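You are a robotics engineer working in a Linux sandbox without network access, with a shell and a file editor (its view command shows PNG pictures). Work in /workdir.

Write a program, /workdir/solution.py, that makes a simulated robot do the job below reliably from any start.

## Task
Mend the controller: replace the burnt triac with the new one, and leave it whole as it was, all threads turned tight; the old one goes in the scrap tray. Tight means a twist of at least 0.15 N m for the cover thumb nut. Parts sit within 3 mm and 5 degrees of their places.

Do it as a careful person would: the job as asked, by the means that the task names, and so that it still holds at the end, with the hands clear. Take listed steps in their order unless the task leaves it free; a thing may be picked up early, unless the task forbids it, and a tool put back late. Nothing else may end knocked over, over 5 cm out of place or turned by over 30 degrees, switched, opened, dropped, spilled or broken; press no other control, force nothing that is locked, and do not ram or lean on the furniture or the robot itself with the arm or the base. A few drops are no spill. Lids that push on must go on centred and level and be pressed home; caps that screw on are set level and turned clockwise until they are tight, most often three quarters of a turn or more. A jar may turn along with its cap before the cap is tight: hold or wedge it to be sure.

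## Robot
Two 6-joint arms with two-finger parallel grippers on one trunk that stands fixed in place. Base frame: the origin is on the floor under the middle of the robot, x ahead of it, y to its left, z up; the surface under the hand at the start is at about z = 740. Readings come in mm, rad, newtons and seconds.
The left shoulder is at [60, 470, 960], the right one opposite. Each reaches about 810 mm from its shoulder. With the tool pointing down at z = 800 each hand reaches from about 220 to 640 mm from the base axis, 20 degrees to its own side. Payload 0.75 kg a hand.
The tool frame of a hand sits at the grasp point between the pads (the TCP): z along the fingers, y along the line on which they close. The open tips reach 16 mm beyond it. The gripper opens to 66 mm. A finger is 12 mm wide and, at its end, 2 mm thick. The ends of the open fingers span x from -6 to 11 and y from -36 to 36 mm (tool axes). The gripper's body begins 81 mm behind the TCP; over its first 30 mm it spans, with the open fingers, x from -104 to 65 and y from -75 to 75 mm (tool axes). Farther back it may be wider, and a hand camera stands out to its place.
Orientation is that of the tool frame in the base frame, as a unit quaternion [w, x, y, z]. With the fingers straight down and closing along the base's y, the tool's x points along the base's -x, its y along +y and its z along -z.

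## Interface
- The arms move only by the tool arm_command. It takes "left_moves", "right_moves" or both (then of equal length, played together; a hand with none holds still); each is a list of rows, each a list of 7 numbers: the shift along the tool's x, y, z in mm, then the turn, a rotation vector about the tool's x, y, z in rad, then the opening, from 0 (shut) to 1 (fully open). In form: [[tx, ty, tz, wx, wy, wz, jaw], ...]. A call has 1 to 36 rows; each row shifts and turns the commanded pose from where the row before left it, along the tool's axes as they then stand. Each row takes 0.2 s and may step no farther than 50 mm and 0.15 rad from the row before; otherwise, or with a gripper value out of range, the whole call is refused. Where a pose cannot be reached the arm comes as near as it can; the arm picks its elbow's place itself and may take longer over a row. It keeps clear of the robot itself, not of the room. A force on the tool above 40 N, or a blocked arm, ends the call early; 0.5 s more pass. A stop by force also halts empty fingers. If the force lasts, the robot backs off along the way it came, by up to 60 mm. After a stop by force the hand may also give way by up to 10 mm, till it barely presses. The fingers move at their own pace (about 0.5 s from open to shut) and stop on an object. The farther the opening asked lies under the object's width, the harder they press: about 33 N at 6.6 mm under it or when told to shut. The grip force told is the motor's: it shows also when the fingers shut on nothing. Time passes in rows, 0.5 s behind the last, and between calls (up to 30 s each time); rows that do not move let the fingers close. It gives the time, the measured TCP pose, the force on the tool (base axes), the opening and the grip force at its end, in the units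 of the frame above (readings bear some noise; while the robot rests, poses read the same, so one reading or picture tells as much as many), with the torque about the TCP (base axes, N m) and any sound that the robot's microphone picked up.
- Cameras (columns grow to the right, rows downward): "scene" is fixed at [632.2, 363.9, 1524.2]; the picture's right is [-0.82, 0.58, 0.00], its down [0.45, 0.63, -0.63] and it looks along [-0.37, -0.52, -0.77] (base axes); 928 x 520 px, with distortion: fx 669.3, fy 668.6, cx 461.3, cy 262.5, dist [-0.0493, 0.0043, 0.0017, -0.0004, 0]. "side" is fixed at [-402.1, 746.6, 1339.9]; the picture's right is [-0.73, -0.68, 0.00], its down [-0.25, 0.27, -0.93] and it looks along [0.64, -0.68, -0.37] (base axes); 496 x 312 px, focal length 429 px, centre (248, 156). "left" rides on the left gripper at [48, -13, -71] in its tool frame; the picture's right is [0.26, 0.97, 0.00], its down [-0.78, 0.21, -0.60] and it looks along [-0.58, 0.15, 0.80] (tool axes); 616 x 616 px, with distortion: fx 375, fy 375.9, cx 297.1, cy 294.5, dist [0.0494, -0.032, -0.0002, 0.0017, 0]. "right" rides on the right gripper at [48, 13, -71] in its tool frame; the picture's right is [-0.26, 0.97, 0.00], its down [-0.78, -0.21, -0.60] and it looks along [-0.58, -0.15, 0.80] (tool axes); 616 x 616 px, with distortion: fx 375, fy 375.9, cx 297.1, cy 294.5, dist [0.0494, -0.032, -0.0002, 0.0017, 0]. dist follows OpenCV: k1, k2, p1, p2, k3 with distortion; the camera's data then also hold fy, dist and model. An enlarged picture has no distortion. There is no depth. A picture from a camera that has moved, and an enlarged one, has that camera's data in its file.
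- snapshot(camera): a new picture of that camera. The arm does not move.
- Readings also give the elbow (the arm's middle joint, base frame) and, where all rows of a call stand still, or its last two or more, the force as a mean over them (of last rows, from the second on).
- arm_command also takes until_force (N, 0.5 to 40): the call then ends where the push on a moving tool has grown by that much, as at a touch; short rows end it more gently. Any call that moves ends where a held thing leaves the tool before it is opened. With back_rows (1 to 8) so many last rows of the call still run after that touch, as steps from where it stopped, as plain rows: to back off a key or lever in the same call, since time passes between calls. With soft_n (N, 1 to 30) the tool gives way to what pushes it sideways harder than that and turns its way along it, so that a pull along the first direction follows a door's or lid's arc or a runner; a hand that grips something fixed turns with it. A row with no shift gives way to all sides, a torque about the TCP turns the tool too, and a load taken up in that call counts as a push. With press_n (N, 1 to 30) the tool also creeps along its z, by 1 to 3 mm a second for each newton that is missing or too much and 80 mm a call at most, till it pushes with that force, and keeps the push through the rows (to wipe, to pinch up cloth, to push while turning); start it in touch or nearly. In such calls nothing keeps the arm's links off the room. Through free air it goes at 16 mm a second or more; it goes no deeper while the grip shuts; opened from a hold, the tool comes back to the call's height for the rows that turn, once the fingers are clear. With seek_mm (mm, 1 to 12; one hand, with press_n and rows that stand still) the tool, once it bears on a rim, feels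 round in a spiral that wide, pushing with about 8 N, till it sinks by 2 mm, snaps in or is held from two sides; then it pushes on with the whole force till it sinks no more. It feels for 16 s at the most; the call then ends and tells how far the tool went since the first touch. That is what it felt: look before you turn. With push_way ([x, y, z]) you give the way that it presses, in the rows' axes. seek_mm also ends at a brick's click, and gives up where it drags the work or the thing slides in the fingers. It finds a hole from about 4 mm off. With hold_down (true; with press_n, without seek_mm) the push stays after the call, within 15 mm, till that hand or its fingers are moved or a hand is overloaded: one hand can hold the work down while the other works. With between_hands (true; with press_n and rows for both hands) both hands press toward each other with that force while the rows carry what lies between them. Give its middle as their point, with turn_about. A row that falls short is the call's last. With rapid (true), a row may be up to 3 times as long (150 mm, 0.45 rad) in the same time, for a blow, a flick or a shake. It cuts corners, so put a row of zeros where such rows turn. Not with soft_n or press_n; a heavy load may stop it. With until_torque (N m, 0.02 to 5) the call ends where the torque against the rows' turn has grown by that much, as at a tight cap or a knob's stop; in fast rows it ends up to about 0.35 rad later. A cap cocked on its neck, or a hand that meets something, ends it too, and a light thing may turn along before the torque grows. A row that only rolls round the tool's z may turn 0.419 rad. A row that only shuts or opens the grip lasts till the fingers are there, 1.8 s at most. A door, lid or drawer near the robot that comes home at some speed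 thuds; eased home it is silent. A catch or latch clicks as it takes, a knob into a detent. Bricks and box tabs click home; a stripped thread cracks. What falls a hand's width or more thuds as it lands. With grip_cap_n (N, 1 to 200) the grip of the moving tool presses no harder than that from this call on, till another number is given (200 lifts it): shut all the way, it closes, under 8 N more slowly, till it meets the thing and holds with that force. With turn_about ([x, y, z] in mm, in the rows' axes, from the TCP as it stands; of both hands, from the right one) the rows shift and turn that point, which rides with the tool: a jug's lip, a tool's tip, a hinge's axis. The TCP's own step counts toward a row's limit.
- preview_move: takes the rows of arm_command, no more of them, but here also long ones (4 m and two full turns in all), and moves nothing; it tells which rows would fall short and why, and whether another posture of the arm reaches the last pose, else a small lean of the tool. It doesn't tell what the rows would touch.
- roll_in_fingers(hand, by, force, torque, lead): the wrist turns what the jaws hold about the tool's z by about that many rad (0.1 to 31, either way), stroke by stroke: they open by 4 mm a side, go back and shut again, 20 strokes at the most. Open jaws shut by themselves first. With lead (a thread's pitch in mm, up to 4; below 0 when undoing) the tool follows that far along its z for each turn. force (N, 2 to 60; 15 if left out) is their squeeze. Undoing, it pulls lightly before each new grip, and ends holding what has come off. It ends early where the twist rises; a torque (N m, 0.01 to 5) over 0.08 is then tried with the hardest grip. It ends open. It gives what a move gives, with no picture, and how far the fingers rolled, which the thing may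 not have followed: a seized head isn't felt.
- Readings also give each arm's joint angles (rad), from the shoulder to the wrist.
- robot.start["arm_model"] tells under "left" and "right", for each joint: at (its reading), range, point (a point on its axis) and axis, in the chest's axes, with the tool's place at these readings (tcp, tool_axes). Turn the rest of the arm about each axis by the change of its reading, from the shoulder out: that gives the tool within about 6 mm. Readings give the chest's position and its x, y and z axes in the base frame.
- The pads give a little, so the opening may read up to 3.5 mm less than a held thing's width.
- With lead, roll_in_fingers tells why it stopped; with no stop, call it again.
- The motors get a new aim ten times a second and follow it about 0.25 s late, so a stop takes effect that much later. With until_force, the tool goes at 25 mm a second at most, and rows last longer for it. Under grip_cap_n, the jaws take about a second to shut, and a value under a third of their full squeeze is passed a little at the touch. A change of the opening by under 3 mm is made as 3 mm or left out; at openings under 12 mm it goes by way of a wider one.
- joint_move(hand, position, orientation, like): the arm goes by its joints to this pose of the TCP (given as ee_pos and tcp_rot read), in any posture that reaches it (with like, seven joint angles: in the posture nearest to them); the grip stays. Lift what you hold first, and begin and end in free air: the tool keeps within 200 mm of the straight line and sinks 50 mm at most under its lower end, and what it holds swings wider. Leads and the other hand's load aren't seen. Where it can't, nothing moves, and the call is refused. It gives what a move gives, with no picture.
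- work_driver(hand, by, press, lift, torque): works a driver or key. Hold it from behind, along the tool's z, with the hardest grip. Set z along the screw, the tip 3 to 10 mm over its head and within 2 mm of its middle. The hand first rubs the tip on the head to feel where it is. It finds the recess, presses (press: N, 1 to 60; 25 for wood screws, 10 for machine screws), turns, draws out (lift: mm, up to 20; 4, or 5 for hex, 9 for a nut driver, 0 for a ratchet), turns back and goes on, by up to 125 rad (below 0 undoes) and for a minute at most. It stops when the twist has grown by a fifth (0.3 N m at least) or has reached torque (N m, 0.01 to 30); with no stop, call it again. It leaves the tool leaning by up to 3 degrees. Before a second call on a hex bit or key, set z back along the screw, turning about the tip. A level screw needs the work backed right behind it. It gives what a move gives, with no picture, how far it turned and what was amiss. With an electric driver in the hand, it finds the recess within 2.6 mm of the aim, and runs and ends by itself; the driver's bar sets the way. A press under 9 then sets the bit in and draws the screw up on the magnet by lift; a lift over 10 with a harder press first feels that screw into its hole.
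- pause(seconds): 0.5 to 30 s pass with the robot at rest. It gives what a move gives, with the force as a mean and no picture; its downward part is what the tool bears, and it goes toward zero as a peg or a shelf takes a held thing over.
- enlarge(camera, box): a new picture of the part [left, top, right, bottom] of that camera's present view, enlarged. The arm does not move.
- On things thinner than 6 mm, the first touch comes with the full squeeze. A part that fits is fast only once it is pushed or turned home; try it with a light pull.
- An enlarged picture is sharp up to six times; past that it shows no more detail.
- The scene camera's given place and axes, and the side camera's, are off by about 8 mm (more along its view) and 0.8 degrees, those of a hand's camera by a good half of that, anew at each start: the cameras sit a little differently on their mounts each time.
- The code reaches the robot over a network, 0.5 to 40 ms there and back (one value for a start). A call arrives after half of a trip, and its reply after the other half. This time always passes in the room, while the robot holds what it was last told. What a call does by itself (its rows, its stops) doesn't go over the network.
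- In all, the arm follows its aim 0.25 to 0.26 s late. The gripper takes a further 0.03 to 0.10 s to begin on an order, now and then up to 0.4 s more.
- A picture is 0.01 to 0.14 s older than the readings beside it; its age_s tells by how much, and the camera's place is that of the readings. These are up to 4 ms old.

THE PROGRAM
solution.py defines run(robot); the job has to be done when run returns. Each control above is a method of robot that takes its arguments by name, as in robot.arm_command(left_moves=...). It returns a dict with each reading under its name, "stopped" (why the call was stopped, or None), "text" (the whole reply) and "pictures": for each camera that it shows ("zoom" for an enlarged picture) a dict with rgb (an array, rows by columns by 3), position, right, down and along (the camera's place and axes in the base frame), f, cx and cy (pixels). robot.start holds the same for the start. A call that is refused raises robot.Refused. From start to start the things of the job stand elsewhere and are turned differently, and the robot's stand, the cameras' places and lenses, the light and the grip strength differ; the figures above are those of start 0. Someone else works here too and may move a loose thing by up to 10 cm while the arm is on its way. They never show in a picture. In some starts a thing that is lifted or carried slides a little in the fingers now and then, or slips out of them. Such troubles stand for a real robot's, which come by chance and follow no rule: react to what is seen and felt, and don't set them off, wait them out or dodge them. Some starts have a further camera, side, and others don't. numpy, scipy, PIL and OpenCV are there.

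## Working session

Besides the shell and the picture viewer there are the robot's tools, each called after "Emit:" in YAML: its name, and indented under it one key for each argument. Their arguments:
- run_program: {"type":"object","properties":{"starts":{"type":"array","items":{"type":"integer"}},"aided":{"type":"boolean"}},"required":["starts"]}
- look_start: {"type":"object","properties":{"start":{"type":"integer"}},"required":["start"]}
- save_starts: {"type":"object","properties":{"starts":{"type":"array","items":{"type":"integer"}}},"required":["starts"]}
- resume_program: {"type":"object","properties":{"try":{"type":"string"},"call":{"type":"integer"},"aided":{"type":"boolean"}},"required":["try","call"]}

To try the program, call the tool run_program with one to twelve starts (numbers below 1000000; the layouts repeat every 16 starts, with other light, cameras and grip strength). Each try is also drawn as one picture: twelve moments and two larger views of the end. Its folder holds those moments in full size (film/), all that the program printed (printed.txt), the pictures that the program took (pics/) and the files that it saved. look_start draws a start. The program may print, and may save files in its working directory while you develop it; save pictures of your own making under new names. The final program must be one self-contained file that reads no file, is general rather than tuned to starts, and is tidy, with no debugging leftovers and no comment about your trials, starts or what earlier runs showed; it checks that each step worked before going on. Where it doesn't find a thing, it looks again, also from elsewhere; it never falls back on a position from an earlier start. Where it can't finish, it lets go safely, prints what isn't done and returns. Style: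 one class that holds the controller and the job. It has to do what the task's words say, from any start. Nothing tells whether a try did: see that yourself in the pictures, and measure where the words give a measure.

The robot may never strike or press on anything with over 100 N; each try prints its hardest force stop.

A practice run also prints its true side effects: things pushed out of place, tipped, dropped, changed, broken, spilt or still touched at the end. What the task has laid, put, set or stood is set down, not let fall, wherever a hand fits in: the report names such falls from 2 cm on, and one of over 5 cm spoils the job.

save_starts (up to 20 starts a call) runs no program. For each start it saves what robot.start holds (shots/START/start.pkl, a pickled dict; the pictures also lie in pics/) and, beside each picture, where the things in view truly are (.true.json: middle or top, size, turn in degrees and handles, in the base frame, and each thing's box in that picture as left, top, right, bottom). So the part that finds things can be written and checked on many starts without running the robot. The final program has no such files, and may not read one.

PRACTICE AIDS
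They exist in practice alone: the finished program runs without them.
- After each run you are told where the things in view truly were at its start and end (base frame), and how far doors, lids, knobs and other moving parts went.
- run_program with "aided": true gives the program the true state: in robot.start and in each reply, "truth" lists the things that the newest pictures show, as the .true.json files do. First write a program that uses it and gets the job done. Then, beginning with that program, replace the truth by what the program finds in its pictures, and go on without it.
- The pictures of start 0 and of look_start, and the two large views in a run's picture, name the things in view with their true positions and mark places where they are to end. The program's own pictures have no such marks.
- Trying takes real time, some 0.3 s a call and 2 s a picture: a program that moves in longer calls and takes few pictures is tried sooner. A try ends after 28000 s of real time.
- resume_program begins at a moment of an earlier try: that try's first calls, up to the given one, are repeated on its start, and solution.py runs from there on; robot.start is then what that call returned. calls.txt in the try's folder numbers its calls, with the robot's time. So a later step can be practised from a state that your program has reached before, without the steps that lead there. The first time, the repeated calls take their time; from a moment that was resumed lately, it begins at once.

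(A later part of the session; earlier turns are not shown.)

```bash
cd /workdir; cat src/job.py
```

```text
class Mender:
    """Replaces the controller's triac."""

    def __init__(self, robot):
        self.robot = robot
        self.left, self.right = (make_arm(side, robot.start) for side in ('left', 'right'))
        self.troubles = (RuntimeError, ValueError, cv2.error, robot.Refused)
        self.reply = robot.start  # LOG
        self.level = 751.0          # height of the mat, until it is measured
        self.box = None             # the controller's pose
        self.home = None            # where it stood
        self.place = None           # where it is worked on
        self.mat = None
        self.lookouts = [(330, -90), (390, -60), (290, -10), (390, -170), (290, -200), (350, 30)]
        self.heard = ''
        self.make_things()

    def make_things(self):
        rests = [(0, 0, 0), (0, -np.pi / 2, 0), (0, np.pi, 0), (np.pi / 2, 0, 0)]
        self.cover = make_thing('cover', moved(cover_outline, pose(-COVER_MIDDLE * UP)), [*COVER_HALF, COVER_THICK / 2],
                                is_brass, COVER_MIDDLE * UP, 1)
        self.knob = make_thing('knob', knob_outline, [17, 17, 9.5], is_black, [0, SHAFT, KNOB_MIDDLE], 0, rests[:3])
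        self.nuts = [make_thing(name, nut_outline, [12, 12, 6.5], is_brass, [0, y, COVER_TOP + 6.5], 0, rests[:3])
                     for name, y in zip(('right nut', 'left nut'), STUDS)]
        socket = [0, SOCKET, SEAT + TRIAC_HALF[2]]
        self.old = make_thing('burnt triac', burnt_outline, TRIAC_HALF, is_burnt, socket, 2, rests)
        self.new = make_thing('new triac', triac_outline, TRIAC_HALF, is_blue, socket, 2, rests)
        self.new.fitted = False
        self.tray = make_thing('tray', tray_outline, TRAY_HALF, is_orange, None, 2)
        self.things = [self.cover, self.knob, *self.nuts, self.old, self.new, self.tray]

    # ------------------------------------------------------------ moving

    def call(self, name, **arguments):
        reply = getattr(self.robot, name)(**arguments)
        if 'left_ee_pos' in reply:
            self.reply = reply  # LOG
            self.heard += ''.join(line for line in reply['text'].splitlines() if line.startswith('heard'))
            take_readings(self.left, reply)
            take_readings(self.right, reply)
        return reply

    def tool(self, arm):
        return corrected(arm, arm.read)

    def play(self, arm, aims, jaws=None, **options):
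        """Send the arm's aim through these poses. Gives why it was stopped, or None."""
        rows, poses = [], []
        last = arm.aim
        for aim, jaw in zip(aims, jaws or [arm.jaw] * len(aims)):
            step = inverse(last) @ aim
            turn = rotvec(step[:3, :3])
            rolling = np.abs(np.r_[step[:3, 3], turn[:2]]).max() < 1e-7
            count = int(max(np.linalg.norm(step[:3, 3]) / 49.5, np.linalg.norm(turn) / (0.41 if rolling else 0.148))) + 1
            for k in range(1, count + 1):
                between = last @ pose(step[:3, 3] * k / count, rot(turn * k / count))
                shift = inverse(poses[-1] if poses else arm.aim) @ between
                rows.append([round(float(v), 6) for v in (*shift[:3, 3], *(turn / count), jaw)])
                poses.append(between)
            last = aim
        for k in range(0, len(rows), 36):
            reply = self.call('arm_command', **{arm.side + '_moves': rows[k:k + 36]}, **options)
            arm.aim, arm.jaw = square_up(poses[k:k + 36][-1]), rows[k:k + 36][-1][6]
            if reply['stopped']:
                self.lose_aim(arm)
            if arm.held and (arm.opening < arm.width - 5 or 'left the tool' in (reply['stopped'] or '')):
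                self.lose_hold(arm)
            if reply['stopped']:
                return reply['stopped']
        return None

    def lose_hold(self, arm):
        thing, arm.held = arm.held, None
        thing.pose, thing.missing = self.tool(arm) @ arm.hold, True
        raise RuntimeError('the %s has slipped out of the fingers' % thing.name)

    def lose_aim(self, arm):
        """The robot has changed the arm's aim by itself: estimate it from the readings."""
        arm.aim, arm.synced = chain(arm, arm.q - sag(arm, arm.q))[0], False

    def sync(self, arm):
        """Set the arm's aim to a known pose close to where the arm is. Only in free air."""
        if not arm.synced:
            aim = chain(arm, arm.q - sag(arm, arm.q))[0]
            x, y, z, w = Rotation.from_matrix(aim[:3, :3]).as_quat()
            with suppress(self.robot.Refused):
                self.call('joint_move', hand=arm.side, position=[float(v) for v in aim[:3, 3]],
                          orientation=[float(v) for v in (w, x, y, z)])
                arm.aim, arm.synced = aim, True

    def aim_for(self, arm, q, ways, push=None):
        """The aim that holds the joints at q, moving these ways against friction and pushing with a force (N)."""
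        q_aim = q - sag(arm, q) + arm.servo[:, 1] * ways
        if push is not None:
            q_aim = q_aim + jacobian(arm, q)[:3].T @ push / 1000 / SERVO_STIFFNESS
        return chain(arm, q_aim)[0]

    def move(self, arm, *goals, step=35.0, turn=0.125, opening=None, free=True):
        """Take the tool along straight lines through true poses, with sag and friction allowed for."""
        if opening is not None:
            arm.jaw = float(np.clip(opening / FULL_OPENING, 0, 1))
        q, ways, aims = arm.q, np.zeros(6), []
        for start, goal in zip((self.tool(arm),) + goals, goals):
            for T in path(arm, start, goal, step, turn):
                before, q = q, solve(arm, within_reach(arm, T, spare=-2), q)
                ways = np.clip(ways + (q - before) / 0.002, -1, 1)
                aims.append(self.aim_for(arm, q, ways))
        stopped = self.play(arm, aims)
        if stopped:
            raise RuntimeError('the %s hand was stopped: %s' % (arm.side, stopped))
        if free:
            learn_servo(arm, arm.q - q, ways)

    def settle(self, arm, goal, point=(0, 0, 0), within=0.5, tries=5, height=0.6):
        """Bring a point of the tool precisely to where it is at the goal, by the joints that do it best.
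        After so many tries, it asks for less and less precision."""
        goal = within_reach(arm, goal, apply(goal, point), -3)
        weight = np.array([1, 1, height, 45, 45, 45])
        if np.linalg.norm(pose_gap(self.tool(arm), goal) * weight) > 5:
            self.move(arm, goal, step=12)
        for attempt in range(tries + 4):
            gap = pose_gap(self.tool(arm) @ pose(point), goal @ pose(point)) * weight
            if np.linalg.norm(gap) > 15:
                raise RuntimeError('the %s hand does not get to where it is sent' % arm.side)
            enough = within + 0.25 * max(attempt + 1 - tries, 0)
            change = best_change(arm, gap, weight * [2, 2, 1, 1, 1, 1], weight, point)
            if not change.any() or (np.hypot(*gap[:2]) < enough and np.linalg.norm(gap[2:]) < 2.5 * enough):
                break
            q, ways = arm.q + change, np.sign(change)
            self.play(arm, [self.aim_for(arm, (arm.q + q) / 2, ways), self.aim_for(arm, q, ways)])
            learn_servo(arm, arm.q - q, ways)
        gap = pose_gap(self.tool(arm) @ pose(point), goal @ pose(point))  # LOG
        if np.hypot(*gap[:2]) > 1.5 * within: log('settled', attempt, gap * [1, 1, 1, 1000, 1000, 1000])

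    def bear(self, arm, goal, push=(0, 0, 0), rows=3, **options):
        """Aim at a true pose close by, with a force (N, base axes) on top of what it takes to get there."""
        q = solve(arm, goal, arm.q)
        ways = np.clip((q - arm.q) / 0.001, -1, 1)
        return self.play(arm, [self.aim_for(arm, arm.q + (q - arm.q) * min(1, k / max(rows - 1, 1)), ways,
                                            np.array(push) * min(1, k / max(rows - 1, 1)))
                               for k in range(1, rows + 1)], **options)

    def relax(self, arm):
        """Aim at where the arm is, so that it presses on nothing."""
        self.play(arm, [self.aim_for(arm, arm.q, np.zeros(6))] * 2)

    def roll(self, arm, by, step=0.4, **options):
        """Turn the wrist alone, about the tool's z."""
        count = int(abs(by) / step) + 1
        return self.play(arm, [arm.aim @ flat(0 * UP, by * k / count) for k in range(1, count + 1)], **options)

    def grip(self, arm, opening):
        arm.jaw = float(np.clip(opening / FULL_OPENING, 0, 1))
        self.play(arm, [arm.aim])

    def rise(self, arm, height, step=12.0):
        self.move(arm, raised(self.tool(arm), height), step=step, free=False)

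    def feel_in(self, arm):
        """Press down lightly and feel round until the held part sinks into its place."""
        self.play(arm, [arm.aim] * 2, press_n=10, seek_mm=3, push_way=[float(v) for v in -self.tool(arm)[2, :3]])
        self.lose_aim(arm)

    # ------------------------------------------------------------ keeping clear

    def obstacles(self, but=()):
        """Boxes (pose, half sizes) round all that stands on the table."""
        if self.mat is None:
            return [(pose([500, 0, self.level]), [500, 600, 100])]
        boxes = [(self.box @ pose([x, y, top / 2]), [a, b, top / 2]) for x, y, a, b, top in self.controller_blocks()
                 if 'housing' not in but]
        boxes += [(self.mat @ pose([x, y, STRIP_TOP / 2]), [30, 5, STRIP_TOP / 2]) for x, y in STRIPS]
        boxes.append((self.mat @ pose([150, 0, -10], rot([0, 0.3, 0])) @ pose([50, 0, 140]), [50, 260, 140]))   # leaflet
        boxes.append((pose([0, 0, 700]), [150, 600, 145]))                                        # the robot's stand
        return boxes + [(thing.pose, thing.half) for thing in self.things
                        if thing.pose is not None and not thing.fitted and not thing.missing and thing.name not in but
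                        and thing is not self.left.held and thing is not self.right.held]

    def controller_blocks(self):
        """The controller as it now is, in upright blocks: middle, half sizes and height."""
        blocks = [(0, SHAFT, 17, 17, 65) if self.knob.fitted else (0, SHAFT, 3, 3, SHAFT_TOP)]
        blocks += [(0, y, 12, 12, 57.2) if nut.fitted else (0, y, 4, 4, STUD_TOP) for y, nut in zip(STUDS, self.nuts)]
        if self.cover.fitted:
            return blocks + [(0, 0, 29, 78, COVER_TOP), (0, 0, 8, 87, 26)]
        blocks += [(side * 27.5, 0, 1.5, 78, RIM_TOP) for side in (-1, 1)]
        blocks += [(0, side * 80, 29, 5, RIM_TOP) for side in (-1, 1)]
        socket = SEAT + 2 * TRIAC_HALF[2] if self.old.fitted or self.new.fitted else SOCKET_TOP
        return blocks + [(0, 0, 29, 78, SEAT), (0, SHAFT, 12, 12, 24), (0, SOCKET, 11, 17.5, socket)]

    def room(self, points, but=()):
        return min(box_distance(points, T, np.array(half)) for T, half in self.obstacles(but))

    def clearance(self, arm, poses, opening=None, but=()):
        """How near the hand and its load come to anything, at these poses of the tool."""
        points = hand_points(arm.opening if opening is None else opening)
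        if arm.held:
            points = np.vstack([points, apply(arm.hold, box_points(arm.held.half, 12))])
        return self.room(np.vstack([apply(T, points) for T in poses]), but)

    def travel(self, arm, goal, opening=None):
        """Go to a pose over all that is in the way, and no higher than that takes."""
        start = self.tool(arm)
        wide = max(arm.opening, opening or 0)
        enough = np.clip(self.clearance(arm, [start, goal], wide) - 1, 3, 14)
        low, high = sorted([start[2, 3], goal[2, 3]])
        for height in np.r_[low, np.arange(low + 15, high + 200, 15)]:
            stops = [raised(T, max(height - T[2, 3], 0)) for T in (start, goal)]
            poses = path(arm, *stops, 12, 0.15)
            lowest = min(apply(T, HAND_BODY)[:, 2].min() for T in poses)
            if self.clearance(arm, poses, wide) > (enough if height == low else 14) and lowest > self.level + 10:
                break
        if stops[0][2, 3] > start[2, 3] and not arm.synced:
            self.move(arm, stops[0], free=False)
        self.sync(arm)
        way = [T for T, end in zip(stops, (self.tool(arm), goal)) if T[2, 3] > end[2, 3] + 4]
        self.move(arm, *way, goal, opening=opening)

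    def withdraw(self, arm):
        self.travel(arm, tool_at([330, 230 if arm is self.left else -270, self.level + 220]))

    # ------------------------------------------------------------ looking

    def look(self, arm, around=None, width=None):
        """A picture from the hand, enlarged about a point of the base frame if one is given."""
        if around is None:
            view = arm.lens = make_view(self.call('snapshot', camera=arm.side)['pictures'][arm.side])
        else:
            point = apply(inverse(self.tool(arm) @ arm.mount), around)
            half = np.clip(0.5 * width / point[2] * arm.lens.f[0], 55, arm.lens.size.min() / 2)
            middle = np.clip(project(arm.lens, point), half, arm.lens.size - half)
            box = [int(v) for v in (*(middle - half), *(middle + half))]
            view = make_view(self.call('enlarge', camera=arm.side, box=box)['pictures']['zoom'])
        view.tool = corrected(arm, view.told @ inverse(arm.told_mount))
        view.pose = view.tool @ arm.mount
        view.opening = arm.opening
        self.hide_fingers(arm, view)
        view.clear = view.hidden
        if arm.held:
            view.hidden = view.hidden + hull_mask(view, apply(inverse(arm.mount) @ arm.hold, corners(arm.held.half + 2)))
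        return view

    def hide_fingers(self, arm, view):
        view.hidden = sum(hull_mask(view, apply(inverse(arm.mount), finger_hull(side, view.opening)), 5)
                          for side in (-1, 1))

    def calibrate_camera(self, arm):
        """Find how the camera sits on the hand, from the fingertips at two openings."""
        views = []
        for opening in (40, FULL_OPENING):
            self.grip(arm, opening)
            views.append(self.look(arm, apply(self.tool(arm), [4, 0, TIP]), 105))
            views[-1].hidden = 0 * views[-1].hidden
        fingers = [(view, finger_outline(side, view.opening)) for view in views for side in (-1, 1)]
        mount = arm.told_mount
        for reach in (90, 30):
            tips = [(view, rows[8, :3], project(view, apply(inverse(mount), rows[8, :3]))
                     + best_shifts(view, rows, inverse(mount), reach)[0][1]) for view, rows in fingers]
            shift = least_squares(lambda x: np.concatenate([
                project(view, apply(inverse(pose(x) @ mount), tip)) - uv for view, tip, uv in tips]),
                np.zeros(3), loss='soft_l1', f_scale=3).x
            mount = pose(shift) @ mount

        def seat(x):
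            return pose(arm.told_mount[:3, 3] + x[:3], rot(x[3:]) @ arm.told_mount[:3, :3])

        parts = [(view, lambda eye, rows=rows: rows, lambda x: inverse(seat(x))) for view, rows in fingers]
        x, seen = fit_outlines(parts, np.r_[mount[:3, 3] - arm.told_mount[:3, 3], 0, 0, 0],
                               lambda x: x / [2, 2, 2, 0.003, 0.003, 0.003], (12, 8, 5, 3, 2, 2))
        log('camera', arm.side, x[:3], x[3:] * 1000, np.array(seen)[:, 0])
        if min(fit for fit, _ in seen) < 0.5:
            return False
        arm.mount = seat(x)
        return True

    def controller_outline(self, eye):
        if not self.cover.fitted:
            return housing_outline(eye)
        return closed_outline(eye) if all(t.fitted for t in [self.knob, *self.nuts]) else cover_outline(eye)

    def spot_controller(self, view):
        """The controller's pose in a wide view, or None."""
        a, b, light, green = colours(view)
        guesses = [] if self.box is None else [self.box]
        hull = np.zeros_like(view.hidden)
        patches = blobs(green & (view.hidden == 0), 400)
        if patches:
            cv2.fillConvexPoly(hull, cv2.convexHull(np.vstack(patches[:3]).astype(np.int32)), 1)
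        for patch in blobs((cv2.dilate(hull, np.ones((25, 25))) > 0) & is_cream(a, b, light), 200)[:4]:
            middle, short, long, yaw = footprint(on_level(view, patch, self.level + COVER_TOP))
            if 35 < short < 110 and 100 < long < 210:
                guesses += [flat([*middle, self.level], yaw + turn) for turn in (0, np.pi)]
        sightings = [locate(view, self.controller_outline, guess, [30, 30, 30, .04, .04, .1], 24,
                            (-0.12, -0.06, 0, 0.06, 0.12), (0.94, 1, 1.06), COVER_TOP * UP) for guess in guesses]
        for found in sightings: log('controller?', found.fit, found.seen, found.pose[:3, 3], yaw_of(found.pose))
        best = max(sightings, key=lambda found: found.fit * min(found.seen, 0.5), default=None)
        return best.pose if best and best.fit > 0.72 and best.seen > 0.6 else None

    def find_controller(self):
        """Look for the controller from one lookout after another. Gives the view that shows it, and its pose there."""
        arm = self.right
        for x, y in self.lookouts:
            self.travel(arm, within_reach(arm, tool_at([x, y, self.level + 250]), spare=15))
            view = self.look(arm)
            found = self.spot_controller(view)
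            if found is not None:
                self.place_controller(flat([*apply(found, COVER_TOP * UP)[:2], self.level], yaw_of(found)))
                return view, found
        raise RuntimeError('the controller is not to be found')

    def place_controller(self, box):
        self.box = box
        for thing in self.things:
            if thing.fitted:
                thing.pose = box @ thing.seat

    def see_workplace(self, view, rough):
        """Fit the closed controller and the mat together. Gives the controller's pose as this view has it."""
        found = locate(view, closed_outline, self.box, [12, 12, 12, .03, .03, .05], 50 if rough else 24,
                       (-0.05, 0, 0.05) if rough else (0,), (0.95, 1, 1.05) if rough else (1,), COVER_TOP * UP)
        if found.fit < 0.5 or found.seen < 0.5:
            return None
        T = inverse(view.pose) @ found.pose
        mat = inverse(self.box) @ self.mat
        parts = [(view, closed_outline, lambda x: T @ twist(x)),
                 (view, mat_outline, lambda x: T @ twist(x) @ mat @ flat([x[6], x[7], 0], x[8]))]
        x, seen = fit_outlines(parts, np.zeros(9), lambda x: x / [9, 9, 9, .05, .05, .05, .3, .3, .002],
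                               (10, 6, 4, 3, 2, 2))
        log('workplace', np.ravel(seen), x[6:])
        if seen[1][0] > 0.6:
            self.mat = self.mat @ flat([x[6], x[7], 0], x[8])
        return found.pose @ twist(x) if seen[0][0] > 0.7 else None

    def calibrate_arm(self, arm, stations, fix_box):
        """Look at the controller from several poses, and fit the arm's reading errors to what is seen."""
        sightings = []
        for k, (offset, distance, yaw, lean) in enumerate(stations):
            T = tool_at(apply(self.box, np.add(offset, COVER_TOP * UP)), yaw + yaw_of(self.box), lean)
            self.move(arm, within_reach(arm, T @ pose(-distance * UP), spare=15))
            view = self.look(arm)
            box = self.see_workplace(view, len(sightings) < 2)
            if box is None:
                continue
            read = view.told @ inverse(arm.told_mount)
            sightings.append((arm.q, inverse(chain(arm, arm.q)[0]) @ read, inverse(box) @ view.tool))
            start = self.box

            def box_at(x):
                return start if fix_box else flat(start[:3, 3] + x[12:15], yaw_of(start) + x[15])

            def residuals(x):
                gaps = [pose_gap(true_pose(arm, q, x[:12]) @ rest, box_at(x) @ tool) for q, rest, tool in sightings]
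                spread = np.r_[.012, .015, .015, .035, .025, .025, 6, 6, 6, .008, .008, .004, 50, 50, 30, .1]
                return np.r_[(np.array(gaps) / [.7, .7, .7, .005, .005, .006]).ravel(), x / spread]

            x, left = minimise(residuals, np.r_[arm.errors, np.zeros(4)], 3)
            arm.errors, box = x[:12], box_at(x)
            self.mat, self.box, self.level = box @ inverse(self.box) @ self.mat, box, box[2, 3]
        log('arm', arm.side, len(sightings), arm.errors * [*[1000] * 6, 1, 1, 1, 1000, 1000, 1000],
            'rms', left[:-16].reshape(-1, 6).std(0), 'box', self.box[:3, 3], yaw_of(self.box))
        if len(sightings) < 4:
            raise RuntimeError('the %s camera does not find the controller' % arm.side)

    def survey(self):
        """Calibrate both cameras, find the controller and the mat, and calibrate both arms."""
        right, left = self.right, self.left
        for arm, y in ((left, 200), (right, -90)):
            self.sync(arm)
            for x, yaw in ((330, 0), (380, 0.6), (300, -0.6)):
                self.move(arm, tool_at([x, y, self.level + 250], yaw))
                if self.calibrate_camera(arm):
                    break
            else:
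                raise RuntimeError('the %s camera does not make out the fingertips' % arm.side)
        view, seen = self.find_controller()
        mat = locate(view, mat_outline, seen @ pose(MAT_MIDDLE), [30, 30, 1, .005, .005, .1], 60)
        log('mat', mat.fit, mat.seen, pose_gap(seen @ pose(MAT_MIDDLE), mat.pose))
        if mat.fit < 0.65:
            self.lookouts.append(self.lookouts.pop(0))
            raise RuntimeError('the mat is not round the controller')
        self.mat = self.box @ flat((inverse(seen) @ mat.pose)[:3, 3] * [1, 1, 0], yaw_of(inverse(seen) @ mat.pose))
        self.calibrate_arm(right, [((-20, -10, 0), 190, 0, (0, 0, 0)), ((-30, -60, 0), 130, -0.9, (0, 0, 0)),
                                   ((-10, 20, 0), 90, 0, (0.1, -0.1, 0)), ((-70, -40, 0), 120, 0.2, (0, -0.4, 0)),
                                   ((-40, 0, 0), 120, 1.2, (0.35, 0, 0)), ((0, -30, 0), 90, 1.5, (0, 0, 0)),
                                   ((-40, -70, 0), 130, 0.5, (-0.15, 0.1, 0))], False)
        self.withdraw(right)
        self.calibrate_arm(left, [((-30, 30, 0), 190, 0, (-0.2, -0.1, 0)), ((-70, 60, 0), 130, -0.6, (0, 0, 0)),
                                  ((-10, 40, 0), 110, 0.2, (-0.6, 0, 0)), ((-30, 30, 0), 110, -1.3, (-0.5, -0.2, 0)),
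                                  ((-60, 30, 0), 120, -0.2, (-0.1, -0.4, 0))], True)
        self.home = self.box
```

```bash
cd /workdir; cat src/work.py
```

```text
    # ------------------------------------------------------------ finding things

    def see_controller(self, arm, near, ignore=0.0):
        """Measure the controller anew, so that its pose is truest at a point (own frame).
        From a poor viewpoint, shifts up to some millimetres can be ignored."""
        view = self.look(arm)
        found = locate(view, self.controller_outline, self.box, [4, 4, 2, .01, .01, .04], 30, (0, -0.05, 0.05))
        if found.fit < 0.7:
            farther = locate(view, self.controller_outline, self.box, [12, 12, 2, .01, .01, .15], 70,
                             np.linspace(-0.25, 0.25, 11), middle=near)
            log('farther', found.fit, farther.fit, farther.seen)
            found = farther if farther.fit > found.fit + 0.1 else found
        log('controller', found.fit, found.seen, pose_gap(self.box, found.pose) * [1, 1, 1, 57, 57, 57])
        if found.fit < 0.55 or found.seen < 0.22:
            raise RuntimeError('the controller is not where it was')
        if stud_shift(self.box, found.pose) > ignore:
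            self.place_controller(flat(apply(found.pose, near), yaw_of(found.pose)) @ pose(-np.array(near, float)))

    def find_again(self, arm, thing):
        """Measure a loose thing anew, near where it was."""
        size = 2 * np.linalg.norm(thing.half)
        view = self.look(arm, thing.pose[:3, 3], size + 45)
        reach = int(min(16 * view.f[0] / np.linalg.norm(view.pose[:3, 3] - thing.pose[:3, 3]), 110))
        yawed = shows_yaw(thing, thing.pose)
        found = locate_thing(view, thing, thing.pose, [8, 8, 1.5, .01, .01, .3 if yawed else .001], reach,
                             (0, -0.15, 0.15) if yawed else (0,))
        log('sight', thing.name, found.fit, found.seen, pose_gap(thing.pose, found.pose) * [1, 1, 1, 57, 57, 57])
        if found.fit < 0.55 or found.seen < 0.4:
            thing.missing = True
            raise RuntimeError('the %s is not where it was' % thing.name)
        thing.pose = resting(found.pose)

    def support(self, view, uv, height):
        """The point seen at a pixel that lies at a height over whatever is beneath it."""
        for T, half in sorted(self.obstacles(), key=lambda box: -box[0][2, 3] - box[1][2]):
            point = on_level(view, uv, T[2, 3] + half[2] + height)[0]
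            if min(half[:2]) > 20 and point[2] < self.level + 80 and box_distance([point - (height + 1) * UP], T, np.array(half)) < 3:
                return point
        point = on_level(view, uv, self.level + height)[0]
        on_board = (np.abs(apply(inverse(self.mat), point)[:2]) < np.add(MAT_HALF, 8)).all()
        return point if on_board else on_level(view, uv, self.level - BOARD_THICK + height)[0]

    def spot(self, arm, thing):
        """Sightings of a thing that lies anywhere before the hand's camera."""
        view = self.look(arm)
        mask = thing.colour(*colours(view)[:3]) & (view.hidden == 0)
        mask = cv2.morphologyEx(mask.astype(np.uint8), cv2.MORPH_CLOSE, np.ones((7, 7)))
        mark, size = (SIGN - COVER_MIDDLE * UP, SIGN_HALF) if thing is self.cover else (0 * UP, thing.half)
        others = [t.pose[:3, 3] for t in self.things if t is not thing and t.pose is not None and not t.missing
                  and t not in (self.cover, self.tray)]
        for patch in blobs(mask, 120, 5):
            centre = self.support(view, patch.mean(0), thing.half.min() + mark[2])
            middle, short, long, yaw = footprint(on_level(view, patch, centre[2]))
            if not (0.9 * size.min() < short and 1.1 * size.max() < long < 2.8 * np.linalg.norm(size)):
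                continue
            if np.hypot(*(middle - self.mat[:2, 3])) > 420 or any(np.hypot(*(centre - p)[:2]) < 14 for p in others):
                continue
            close = self.look(arm, centre, 2 * np.linalg.norm(thing.half) + 35)
            reach = int(8 * close.f[0] / np.linalg.norm(close.pose[:3, 3] - centre))
            loose = 0.15 if thing is self.cover or abs(centre[2] - self.level - thing.half.min()) > 1 else 0.02
            for R in thing.rests:
                yawed = shows_yaw(thing, R)
                R = rot(UP * yaw * yawed) @ R
                height = centre[2] + half_height(thing, pose(0 * UP, R)) - thing.half.min()
                place = on_level(view, pixels(view, [*middle, centre[2]]), height)[0]
                found = locate_thing(close, thing, pose(place, R) @ pose(-mark),
                                     [10, 10, 60 * loose + 2, loose, loose, 9 if yawed else .001], reach,
                                     np.arange(0, 6.28, np.pi / 24) if yawed else (0,),
                                     (0.94, 1, 1.06) if loose > 0.1 else (1,), mark)
                log('  spot', thing.name, centre, short, long, found.fit, found.seen)
                yield found

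    def search(self, arm, thing, near):
        """Look for a thing round a place, from one lookout after another."""
        thing.missing = True
        whole = 0.9 if thing.half.max() < 30 else 0.65
        sightings = []
        for x, y in ((-30, 0), (-100, 0), (-60, 90), (-60, -90), (30, 60), (30, -60), (-140, 130), (-140, -130)):
            p = [np.clip(near[0] + x, 270, self.mat[0, 3] + 40), near[1] + y, self.level + 160]
            self.travel(arm, within_reach(arm, tool_at(p), spare=15), FULL_OPENING)
            sightings += [found for found in self.spot(arm, thing) if found.fit > 0.55 and found.seen > 0.5]
            if any(found.fit > 0.7 and found.seen > whole for found in sightings):
                break
        if not sightings:
            raise RuntimeError('the %s is not to be found' % thing.name)
        thing.pose = resting(max(sightings, key=lambda found: found.fit * min(found.seen, whole)).pose)
        thing.missing = False
        log('found', thing.name, thing.pose[:3, 3], np.degrees(rotvec(thing.pose[:3, :3])))

    # ------------------------------------------------------------ taking and putting

    def close_on(self, arm, goal, width, above=20.0):
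        """Lower the open hand to a pose, and shut it on something of this width."""
        self.move(arm, raised(goal, above), step=20)
        self.settle(arm, raised(goal, above), TIPS, 1.5, 2)
        self.move(arm, goal, step=8)
        self.settle(arm, goal, TIPS, 0.8, 3)
        if np.linalg.norm(apply(self.tool(arm), TIPS) - apply(goal, TIPS)) > 5:
            raise RuntimeError('something is in the way of the %s fingers' % arm.side)
        self.relax(arm)
        self.grip(arm, 0)
        log('gripped', arm.opening)
        if not width - 4.5 < arm.opening < width + 1.5:
            raise RuntimeError('the %s hand closed to %.0f mm on a thing of %.0f mm' % (arm.side, arm.opening, width))

    def note_hold(self, arm, thing, grasp):
        """The thing is in the hand: squared by the fingers, and otherwise as it stood."""
        off = inverse(self.tool(arm)) @ thing.pose @ grasp
        arm.hold = twist([off[0, 3], 0, off[2, 3], 0, rotvec(off[:3, :3])[1], 0]) @ inverse(grasp)
        arm.held, arm.width, thing.fitted = thing, arm.opening, False

    def take(self, arm, thing, grasp):
        """Pick up a loose thing. grasp: the tool's pose in the thing's frame."""
        width, height = width_in(thing, grasp), 2 * half_height(thing, thing.pose)
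        self.travel(arm, raised(thing.pose @ grasp, height + 20), min(width + 14, FULL_OPENING))
        self.find_again(arm, thing)
        self.close_on(arm, thing.pose @ grasp, width, height + 2)
        self.note_hold(arm, thing, grasp)
        self.rise(arm, 15)

    def check_hold(self, arm):
        """Measure how the held thing sits in the fingers. Tells whether that could be made out."""
        thing = arm.held
        view = self.look(arm, apply(self.tool(arm) @ arm.hold, 0 * UP), 2 * np.linalg.norm(thing.half) + 25)
        view.hidden = view.clear
        found = locate(view, moved(thing.shape, pose(-TIPS) @ arm.hold), view.tool @ pose(TIPS),
                       [4, 0.3, 3, .01, .2, .01], 60, middle=arm.hold[:3, 3] - TIPS)
        slip = inverse(view.tool @ pose(TIPS)) @ found.pose
        log('hold', thing.name, found.fit, found.seen, pose_gap(np.eye(4), slip) * [1, 1, 1, 57, 57, 57])
        if found.fit > 0.55:
            arm.hold = pose(TIPS) @ slip @ pose(-TIPS) @ arm.hold
        return found.fit > 0.55

    def confirm_hold(self, arm):
        if not self.check_hold(arm):
            raise RuntimeError('the %s has shifted in the fingers' % arm.held.name)

    def carry(self, arm, goal, height):
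        """Carry the held thing to a height over its goal."""
        self.travel(arm, raised(goal, height) @ inverse(arm.hold))

    def let_go(self, arm, height):
        thing = arm.held
        self.relax(arm)
        thing.pose, arm.held = resting(self.tool(arm) @ arm.hold), None
        self.grip(arm, arm.width + 13)
        self.rise(arm, height)

    def put_down(self, arm, goal):
        """Set the held thing down, at a pose in which it just touches."""
        thing = arm.held
        self.carry(arm, goal, 16)
        self.check_hold(arm)
        tool = goal @ inverse(arm.hold)
        self.move(arm, raised(tool, 6), step=8)
        self.settle(arm, raised(tool, 6), TIPS, 1.5, 1)
        self.bear(arm, raised(tool, -1.5), -2 * UP, 4)
        log('put', thing.name, pose_gap(tool, self.tool(arm)) * [1, 1, 1, 57, 57, 57])
        self.let_go(arm, 2 * half_height(thing, goal) + 18)
        thing.pose[2, 3] = goal[2, 3] - half_height(thing, goal) + half_height(thing, thing.pose)

    # ------------------------------------------------------------ choosing grasps and places

    def feasible(self, arm, thing, tool, grasp):
        """Room that the open hand has at a pose of the tool; below zero if the arm can't take it well."""
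        if spare_reach(arm, raised(tool, 40)) < 15:
            return -50
        q = posture(arm, tool)
        if abs(q[5]) > 2.7 or abs(q[3]) > 1.3 or not 0.35 < q[4] < 2.05:
            return -50
        return self.room(apply(tool, hand_points(width_in(thing, grasp) + 14)), [thing.name])

    def best_grasp(self, arm, thing, start, tools):
        """Room and grasp for the first of these tool poses that has plenty of room, or else for the roomiest."""
        best = (-99, None)
        for tool in tools:
            grasp = inverse(start) @ tool
            best = max(best, (self.feasible(arm, thing, tool, grasp), grasp), key=lambda plan: plan[0])
            if best[0] > 8:
                break
        return best

    def top_grasp(self, arm, thing, start):
        """A grasp from above, leaned outward if the reach calls for it."""
        yaws = [np.arctan2(start[1, k], start[0, k]) + turn for k in (1, 0, 2) if abs(start[2, k]) < 0.7
                and thing.half[k] < 30 for turn in (-np.pi / 2, np.pi / 2)]
        yaws = sorted(yaws[:2], key=np.cos, reverse=True) + yaws[2:] if shows_yaw(thing, start) else ROUND_TURNS
        p = start[:3, 3] - 2 * UP
        return self.best_grasp(arm, thing, start, (within_reach(arm, tips_at(p, yaw), p, 20) for yaw in yaws))

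    def next_grasp(self, arm, thing, start, wanted):
        """The grasp that brings a part on: the wanted one if it stands upright, else one that can tip it up."""
        p = start[:3, 3]
        if start[2, 2] > 0.7:
            tools = [start @ wanted] if thing.turns else [flat(p, yaw) @ wanted for yaw in ROUND_TURNS]
        else:
            turns = np.arange(0, 6.2, np.pi if thing.turns else np.pi / 8)
            ways = [start[:3, 2]] if start[2, 2] > -0.7 else [rot(UP * turn) @ start[:3, 0] for turn in turns]
            tools = [tips_at(p - 1.5 * UP - 2 * way, np.arctan2(-way[1], -way[0]), -0.73) for way in ways]
        return self.best_grasp(arm, thing, start, tools)

    def open_place(self, arm, thing, grasp, R, wanted):
        """A place and a turn for a part, held at orientation R, with room for this grasp and the next."""
        height = self.level + half_height(thing, pose(0 * UP, R))
        side = 1 if arm is self.left else -1
        spots = [apply(self.mat, [x, side * y, 0])[:2] for x in range(-75, 50, 20) for y in range(70, 251, 20)]
        best = (4, None)
        for p in sorted(spots, key=lambda p: np.hypot(*(p - thing.pose[:2, 3]))):
            if self.room([[*p, height]], [thing.name]) < 30:
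                continue
            for turn in sorted(np.arange(-np.pi, np.pi, np.pi / 8), key=abs):
                goal = pose([*p, height], rot(UP * turn) @ R)
                room = self.feasible(arm, thing, goal @ grasp, grasp)
                if room > best[0]:
                    room = min(room, self.next_grasp(arm, thing, resting(goal), wanted)[0])
                    best = max(best, (room, goal), key=lambda plan: plan[0])
                if best[0] > 15:
                    return goal
        if best[1] is None:
            raise RuntimeError('there is no room to turn the %s' % thing.name)
        return best[1]

    def fetch(self, arm, thing, wanted):
        """Take a loose part by the wanted grasp, after moving it into the open and standing it up where need be."""
        for _ in range(6):
            if not thing.turns and thing.pose[2, 2] > 0.7:
                thing.pose = pose(thing.pose[:3, 3])
            start = thing.pose
            room, grasp = self.next_grasp(arm, thing, start, wanted)
            log('plan', thing.name, start[2, 2], room)
            if room < (6 if shows_yaw(thing, start) else 2):
                grasp, R = self.top_grasp(arm, thing, start)[1], start[:3, :3]
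            elif start[2, 2] < 0.7:
                R = rot((start @ grasp)[:3, 1] * QUARTER_TURN) @ start[:3, :3]
            elif thing in self.nuts:
                thing.pose = start @ grasp @ inverse(wanted)
                return self.take(arm, thing, wanted)
            else:
                return self.take(arm, thing, grasp)
            goal = self.open_place(arm, thing, grasp, R, wanted)
            self.take(arm, thing, grasp)
            self.put_down(arm, goal)
            if not thing.turns:
                self.search(arm, thing, goal[:3, 3])
        raise RuntimeError('the %s does not stand up' % thing.name)
```

```bash
cd /workdir; sed -n 1,260p src/steps.py
```

```text
    # ------------------------------------------------------------ handling parts

    def park(self, arm):
        """Set the held part down in a place on the mat that is seen to be free."""
        thing = arm.held
        if thing is self.cover:
            return self.put_down(arm, self.mat @ pose(COVER_REST))
        now = self.tool(arm) @ arm.hold
        R = resting(now)[:3, :3] if thing.turns or now[2, 2] < 0.7 else np.eye(3)
        height = half_height(thing, pose(0 * UP, R))
        rows = range(-250, -100, 10) if arm is self.right else range(110, 260, 10)
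        spots = [apply(self.mat, [x, y, 0]) for x in range(-75, -15, 10) for y in rows]
        spots.sort(key=lambda p: 0.02 * np.linalg.norm(p - now[:3, 3]) - min(self.room([p + height * UP]), 45))
        for _ in range(3):
            spot = spots[0]
            goal = pose(spot + height * UP, R)
            if self.seems_free(arm, goal):
                break
            spots = [p for p in spots if np.linalg.norm(p - spot) > 55] or spots
        self.put_down(arm, goal)

    def seems_free(self, arm, goal):
        """Carry the held part to just short of a place, and see whether there is only mat round it."""
        back = unit((goal @ inverse(arm.hold))[:3, 0] * [-1, -1, 0])
        self.carry(arm, pose(25 * back) @ goal, 30)
        view = self.look(arm)
        ground = np.vstack([circle([*goal[:2, 3], self.level], radius, ANY)[:, :3] for radius in (8, 16, 24)])
        uv = pixels(view, ground)
        u, v = np.round(uv[in_sight(view, uv)]).astype(int).T
        log('free?', len(u), (~colours(view)[3][v, u]).sum())
        return (~colours(view)[3][v, u]).sum() < 6

    def lay_aside(self, thing):
        if self.right.held is thing:
            self.park(self.right)

    def hover_over(self, arm, thing, grasp, height, opening):
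        """Hover over a part of the controller, and measure where the controller is."""
        self.travel(arm, raised(self.box @ thing.seat @ grasp, height), opening)
        self.see_controller(arm, thing.seat[:3, 3])

    def pull(self, arm, thing, grasp, depth):
        """Pull a part out of its push fit, with a few newtons more at a time."""
        self.close_on(arm, self.box @ thing.seat @ grasp, width_in(thing, grasp), 18)
        start, risen, self.heard = self.tool(arm), 0.0, ''
        for force in range(0, 37, 3):
            self.bear(arm, raised(start, risen + 1), force * UP)
            risen = self.tool(arm)[2, 3] - start[2, 3]
            if 'pop' in self.heard or risen > 6:
                break
        else:
            raise RuntimeError('the %s does not come off' % thing.name)
        log('pulled', force, risen, arm.force, arm.opening)
        arm.held, arm.hold, arm.width, thing.fitted = thing, inverse(grasp), width_in(thing, grasp) - 1.5, False
        self.move(arm, raised(start, depth), step=7, free=False)

    def misfit(self, arm):
        """Shift and turn from its seat to where the held part is."""
        return pose_gap(self.box @ arm.held.seat, self.tool(arm) @ arm.hold)

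    def seated(self, arm, height=0.0):
        """The tool's pose when the held part is at a height over its seat."""
        return raised(self.box @ arm.held.seat, height) @ inverse(arm.hold)

    def line_up(self, arm, high, low):
        """Bring the held part close over its seat, measuring part and controller on the way."""
        seat = arm.held.seat
        self.carry(arm, self.box @ seat, high)
        self.confirm_hold(arm)
        self.see_controller(arm, seat[:3, 3])
        self.move(arm, self.seated(arm, low + 2), step=8)
        self.confirm_hold(arm)
        self.see_controller(arm, seat[:3, 3])
        self.settle(arm, self.seated(arm, low), arm.hold[:3, 3], 0.5, 3)
        log('lined up', self.misfit(arm) * [1, 1, 1, 57, 57, 57], arm.hold[:3, 3])

    def press_home(self, arm, touch, inside):
        """Lower the held part into its push fit, and push harder and harder until it snaps in.
        touch, inside: heights over the seat at which it should be guided, and at which it surely is."""
        thing, self.heard = arm.held, ''
        self.bear(arm, self.seated(arm, touch), -2 * UP, 5)
        log('touch', self.misfit(arm) * [1, 1, 1, 57, 57, 57])
        for feel in (self.misfit(arm)[2] > inside, True):
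            if feel:
                self.feel_in(arm)
                log('felt', self.misfit(arm) * [1, 1, 1, 57, 57, 57])
            if self.misfit(arm)[2] > 8:
                break
            for force in (6, 12, 16, 20, 24, 27, 30, 33, 36):
                if 'snap' in self.heard or self.bear(arm, self.seated(arm, self.misfit(arm)[2] - 1), -force * UP):
                    break
            log('pushed', force, self.misfit(arm)[:3], arm.force)
            if 'snap' in self.heard:
                thing.fitted = True
                return self.let_go(arm, 32)
            self.relax(arm)
        raise RuntimeError('the %s does not snap in' % thing.name)

    # ------------------------------------------------------------ the housing

    def hold_housing(self, y, lean):
        """Grip the housing's walls with the right hand."""
        grasp = tips_at([0, y, 22], -np.pi / 2, lean)
        self.travel(self.right, raised(self.box @ grasp, 55), FULL_OPENING)
        self.see_controller(self.right, [0, y, 22])
        self.close_on(self.right, self.box @ grasp, 2 * COVER_HALF[0], 28)

    def release_housing(self):
        self.relax(self.right)
        self.grip(self.right, FULL_OPENING)
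        self.rise(self.right, 55)

    def work_place(self):
        """The nearest free place on the mat at which the right hand reaches the nuts well, and the left the socket."""
        body = box_points(np.array([29, 85, 5]), 10) + 8 * UP
        shifts = [[x, y, 0] for x in range(0, -151, -5) for y in range(-60, 61, 5)]
        for shift in sorted(shifts, key=np.linalg.norm):
            box = pose(shift) @ self.home
            points = apply(box, body)
            if (spare_reach(self.right, box @ self.nuts[1].seat @ NUT_GRASP) > 40
                    and spare_reach(self.left, box @ self.new.seat @ TRIAC_GRASP) > 55 and self.room(points, ['housing']) > 6
                    and box_distance(points + 8 * UP, self.mat @ pose(COVER_REST), self.cover.half) > 6
                    and (np.abs(apply(inverse(self.mat), points)[:, :2]) < MAT_HALF).all()):
                return box
        raise RuntimeError('there is no room to bring the controller within reach')

    def slide(self, goal, slack):
        """Carry the controller just over the mat, round the strips' near side, unless it is near enough its goal."""
        arm = self.right
        if stud_shift(self.box, goal) < slack:
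            return
        self.hold_housing(0, 0.25)
        hold = inverse(self.box) @ self.tool(arm)
        near, far = sorted([self.box[:2, 3], goal[:2, 3]], key=lambda p: p[0])
        stops = [flat([*p, self.box[2, 3]], yaw_of(goal)) @ hold for p in (self.box[:2, 3], (near[0], far[1]), goal[:2, 3])]
        try:
            self.move(arm, *[raised(T, 10) for T in stops], step=6, free=False)
            log('carried', pose_gap(stops[-1], self.tool(arm)) * [1, 1, 1, 57, 57, 57])
            self.bear(arm, raised(stops[-1], -1.5), -2 * UP, 5)
        finally:
            box = self.tool(arm) @ inverse(hold)
            self.box = flat([*box[:2, 3], self.box[2, 3]], yaw_of(box))
        self.release_housing()
        self.see_controller(arm, [0, 0, 22])
        log('slid', pose_gap(goal, self.box) * [1, 1, 1, 57, 57, 57], self.box[:3, 3])
        if stud_shift(self.box, goal) > slack:
            raise RuntimeError('the controller has not come along')

    def bring_near(self):
        """Bring the controller within reach, or back there if the work has made it wander."""
        if self.place is None:
            self.place = self.work_place()
        self.slide(self.place, 22)

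    # ------------------------------------------------------------ the nuts

    def nut_pose(self, nut):
        """Pose of a nut on its stud."""
        return raised(self.box @ nut.seat, NUT_PITCH * min(nut.turned, NUT_TRAVEL) / (2 * np.pi))

    def reach_nut(self, nut):
        self.hover_over(self.right, nut, NUT_GRASP, 34, 36)
        self.move(self.right, self.nut_pose(nut) @ NUT_GRASP, step=10)

    def regrip_nut(self, nut, roll, x=1.0):
        """Let go of a nut on its stud, turn the wrist to an angle, see where the nut now is, and take it again."""
        arm = self.right
        self.grip(arm, 36)
        self.roll(arm, arm.spin * (roll - arm.q[5]))
        nut.pose = self.nut_pose(nut)
        self.find_again(arm, nut)
        self.box = pose((nut.pose - self.nut_pose(nut))[:3, 3] * [1, 1, 0]) @ self.box
        yaw = yaw_of(self.tool(arm) @ pose(0 * UP, DOWN))
        self.settle(arm, tips_at(apply(self.nut_pose(nut), -2.5 * UP), yaw, 0, x), TIP * UP, 0.7, 3)
        self.relax(arm)
        self.grip(arm, 0)
        self.feel_nut(nut)

    def feel_nut(self, nut):
        if not 20.5 < self.right.opening < 25.5:
            nut.pose, nut.missing = self.nut_pose(nut), True
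            raise RuntimeError('the %s is not between the fingers' % nut.name)

    def stroke(self, nut, by, step=0.4, **options):
        """Turn a nut, clockwise above 0. Gives why the turn was stopped, or None."""
        arm = self.right
        before = arm.q[5]
        stopped = self.roll(arm, by, step, **options)
        nut.turned = max(nut.turned - arm.spin * (arm.q[5] - before), 0)
        log('stroke', arm.q[5] - before, nut.turned, arm.moment, arm.opening)
        self.feel_nut(nut)
        return stopped

    def comes_off(self, nut):
        """Move the gripped nut up and aside, and see whether the cover stays behind. If it does, the nut is
        in hand. If it comes along, whole or by this end, the nut is on its thread, and is set back."""
        arm = self.right
        before = self.look(arm)
        body = apply(inverse(before.pose) @ self.nut_pose(nut), corners(nut.half + 2))
        before.hidden = cv2.dilate(before.hidden + hull_mask(before, body), np.ones((13, 13)))
        patch = box_points(np.array([36, 22, 0]), 1)[::2] - nut.half[2] * UP
        points = apply(self.box @ nut.seat, patch)
        lever = 1 + patch[:, 1:2] * np.sign(nut.seat[1, 3]) / (STUDS[1] + COVER_HALF[1])
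        self.bear(arm, raised(before.tool, 7), rows=4)
        for shift in ([-4, 2, -8], [-7, 4, -12]):
            self.bear(arm, before.tool @ pose(shift))
            self.feel_nut(nut)
            after = self.look(arm)
            after.hidden = before.hidden
            carried = apply(after.tool @ inverse(before.tool), points) - points
            stayed = likeness(before, after, points, [points])
            came = likeness(before, after, points, [points + carried, points + carried * lever])
            log('comes off', stayed, came, (after.tool - before.tool)[:3, 3])
            if stayed > max(came + 0.25, 0.55):
                arm.held, arm.hold, arm.width, nut.fitted = nut, inverse(NUT_GRASP), arm.opening, False
                self.rise(arm, 12)
                return True
            if came > stayed + 0.25:
                break
        self.bear(arm, raised(before.tool, 6))
        self.bear(arm, before.tool, rows=4)
        return False

    def unscrew(self, nut):
        arm = self.right
        if nut.fitted:
            self.bring_near()
            self.reach_nut(nut)
            self.regrip_nut(nut, STROKE / 2)
            for number in range(12):
                if nut.turned > NUT_TRAVEL + 2 and self.comes_off(nut):
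                    break
                if number:
                    self.regrip_nut(nut, STROKE / 2)
                self.stroke(nut, -STROKE)
            else:
                raise RuntimeError('the %s does not come off' % nut.name)
        self.lay_aside(nut)

    def start_nut(self, nut):
        """Set the held nut on its stud and turn it, until its thread has caught."""
        arm = self.right
        for _ in range(4):
            self.line_up(arm, 30, 11)
            if not -1.5 < arm.hold[0, 3] < 3.5 or abs(arm.hold[0, 2]) > 0.07:
                raise RuntimeError('the %s sits askew in the fingers' % nut.name)
            for _ in range(3):
                self.bear(arm, self.seated(arm, 4), -4 * UP, 4)
                log('touch', self.misfit(arm) * [1, 1, 1, 57, 57, 57])
                if np.hypot(*self.misfit(arm)[:2]) < 0.9:
                    break
            arm.held, nut.fitted, nut.turned = None, True, NUT_TRAVEL
            self.stroke(nut, STROKE / 2 - arm.spin * arm.q[5])
            if not self.comes_off(nut):
                return
        raise RuntimeError('the thread of the %s does not catch' % nut.name)

    def tighten(self, nut, roll):
        """Turn a seated nut on in small steps from a wrist angle, with the pads' middles, until the twist is
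```

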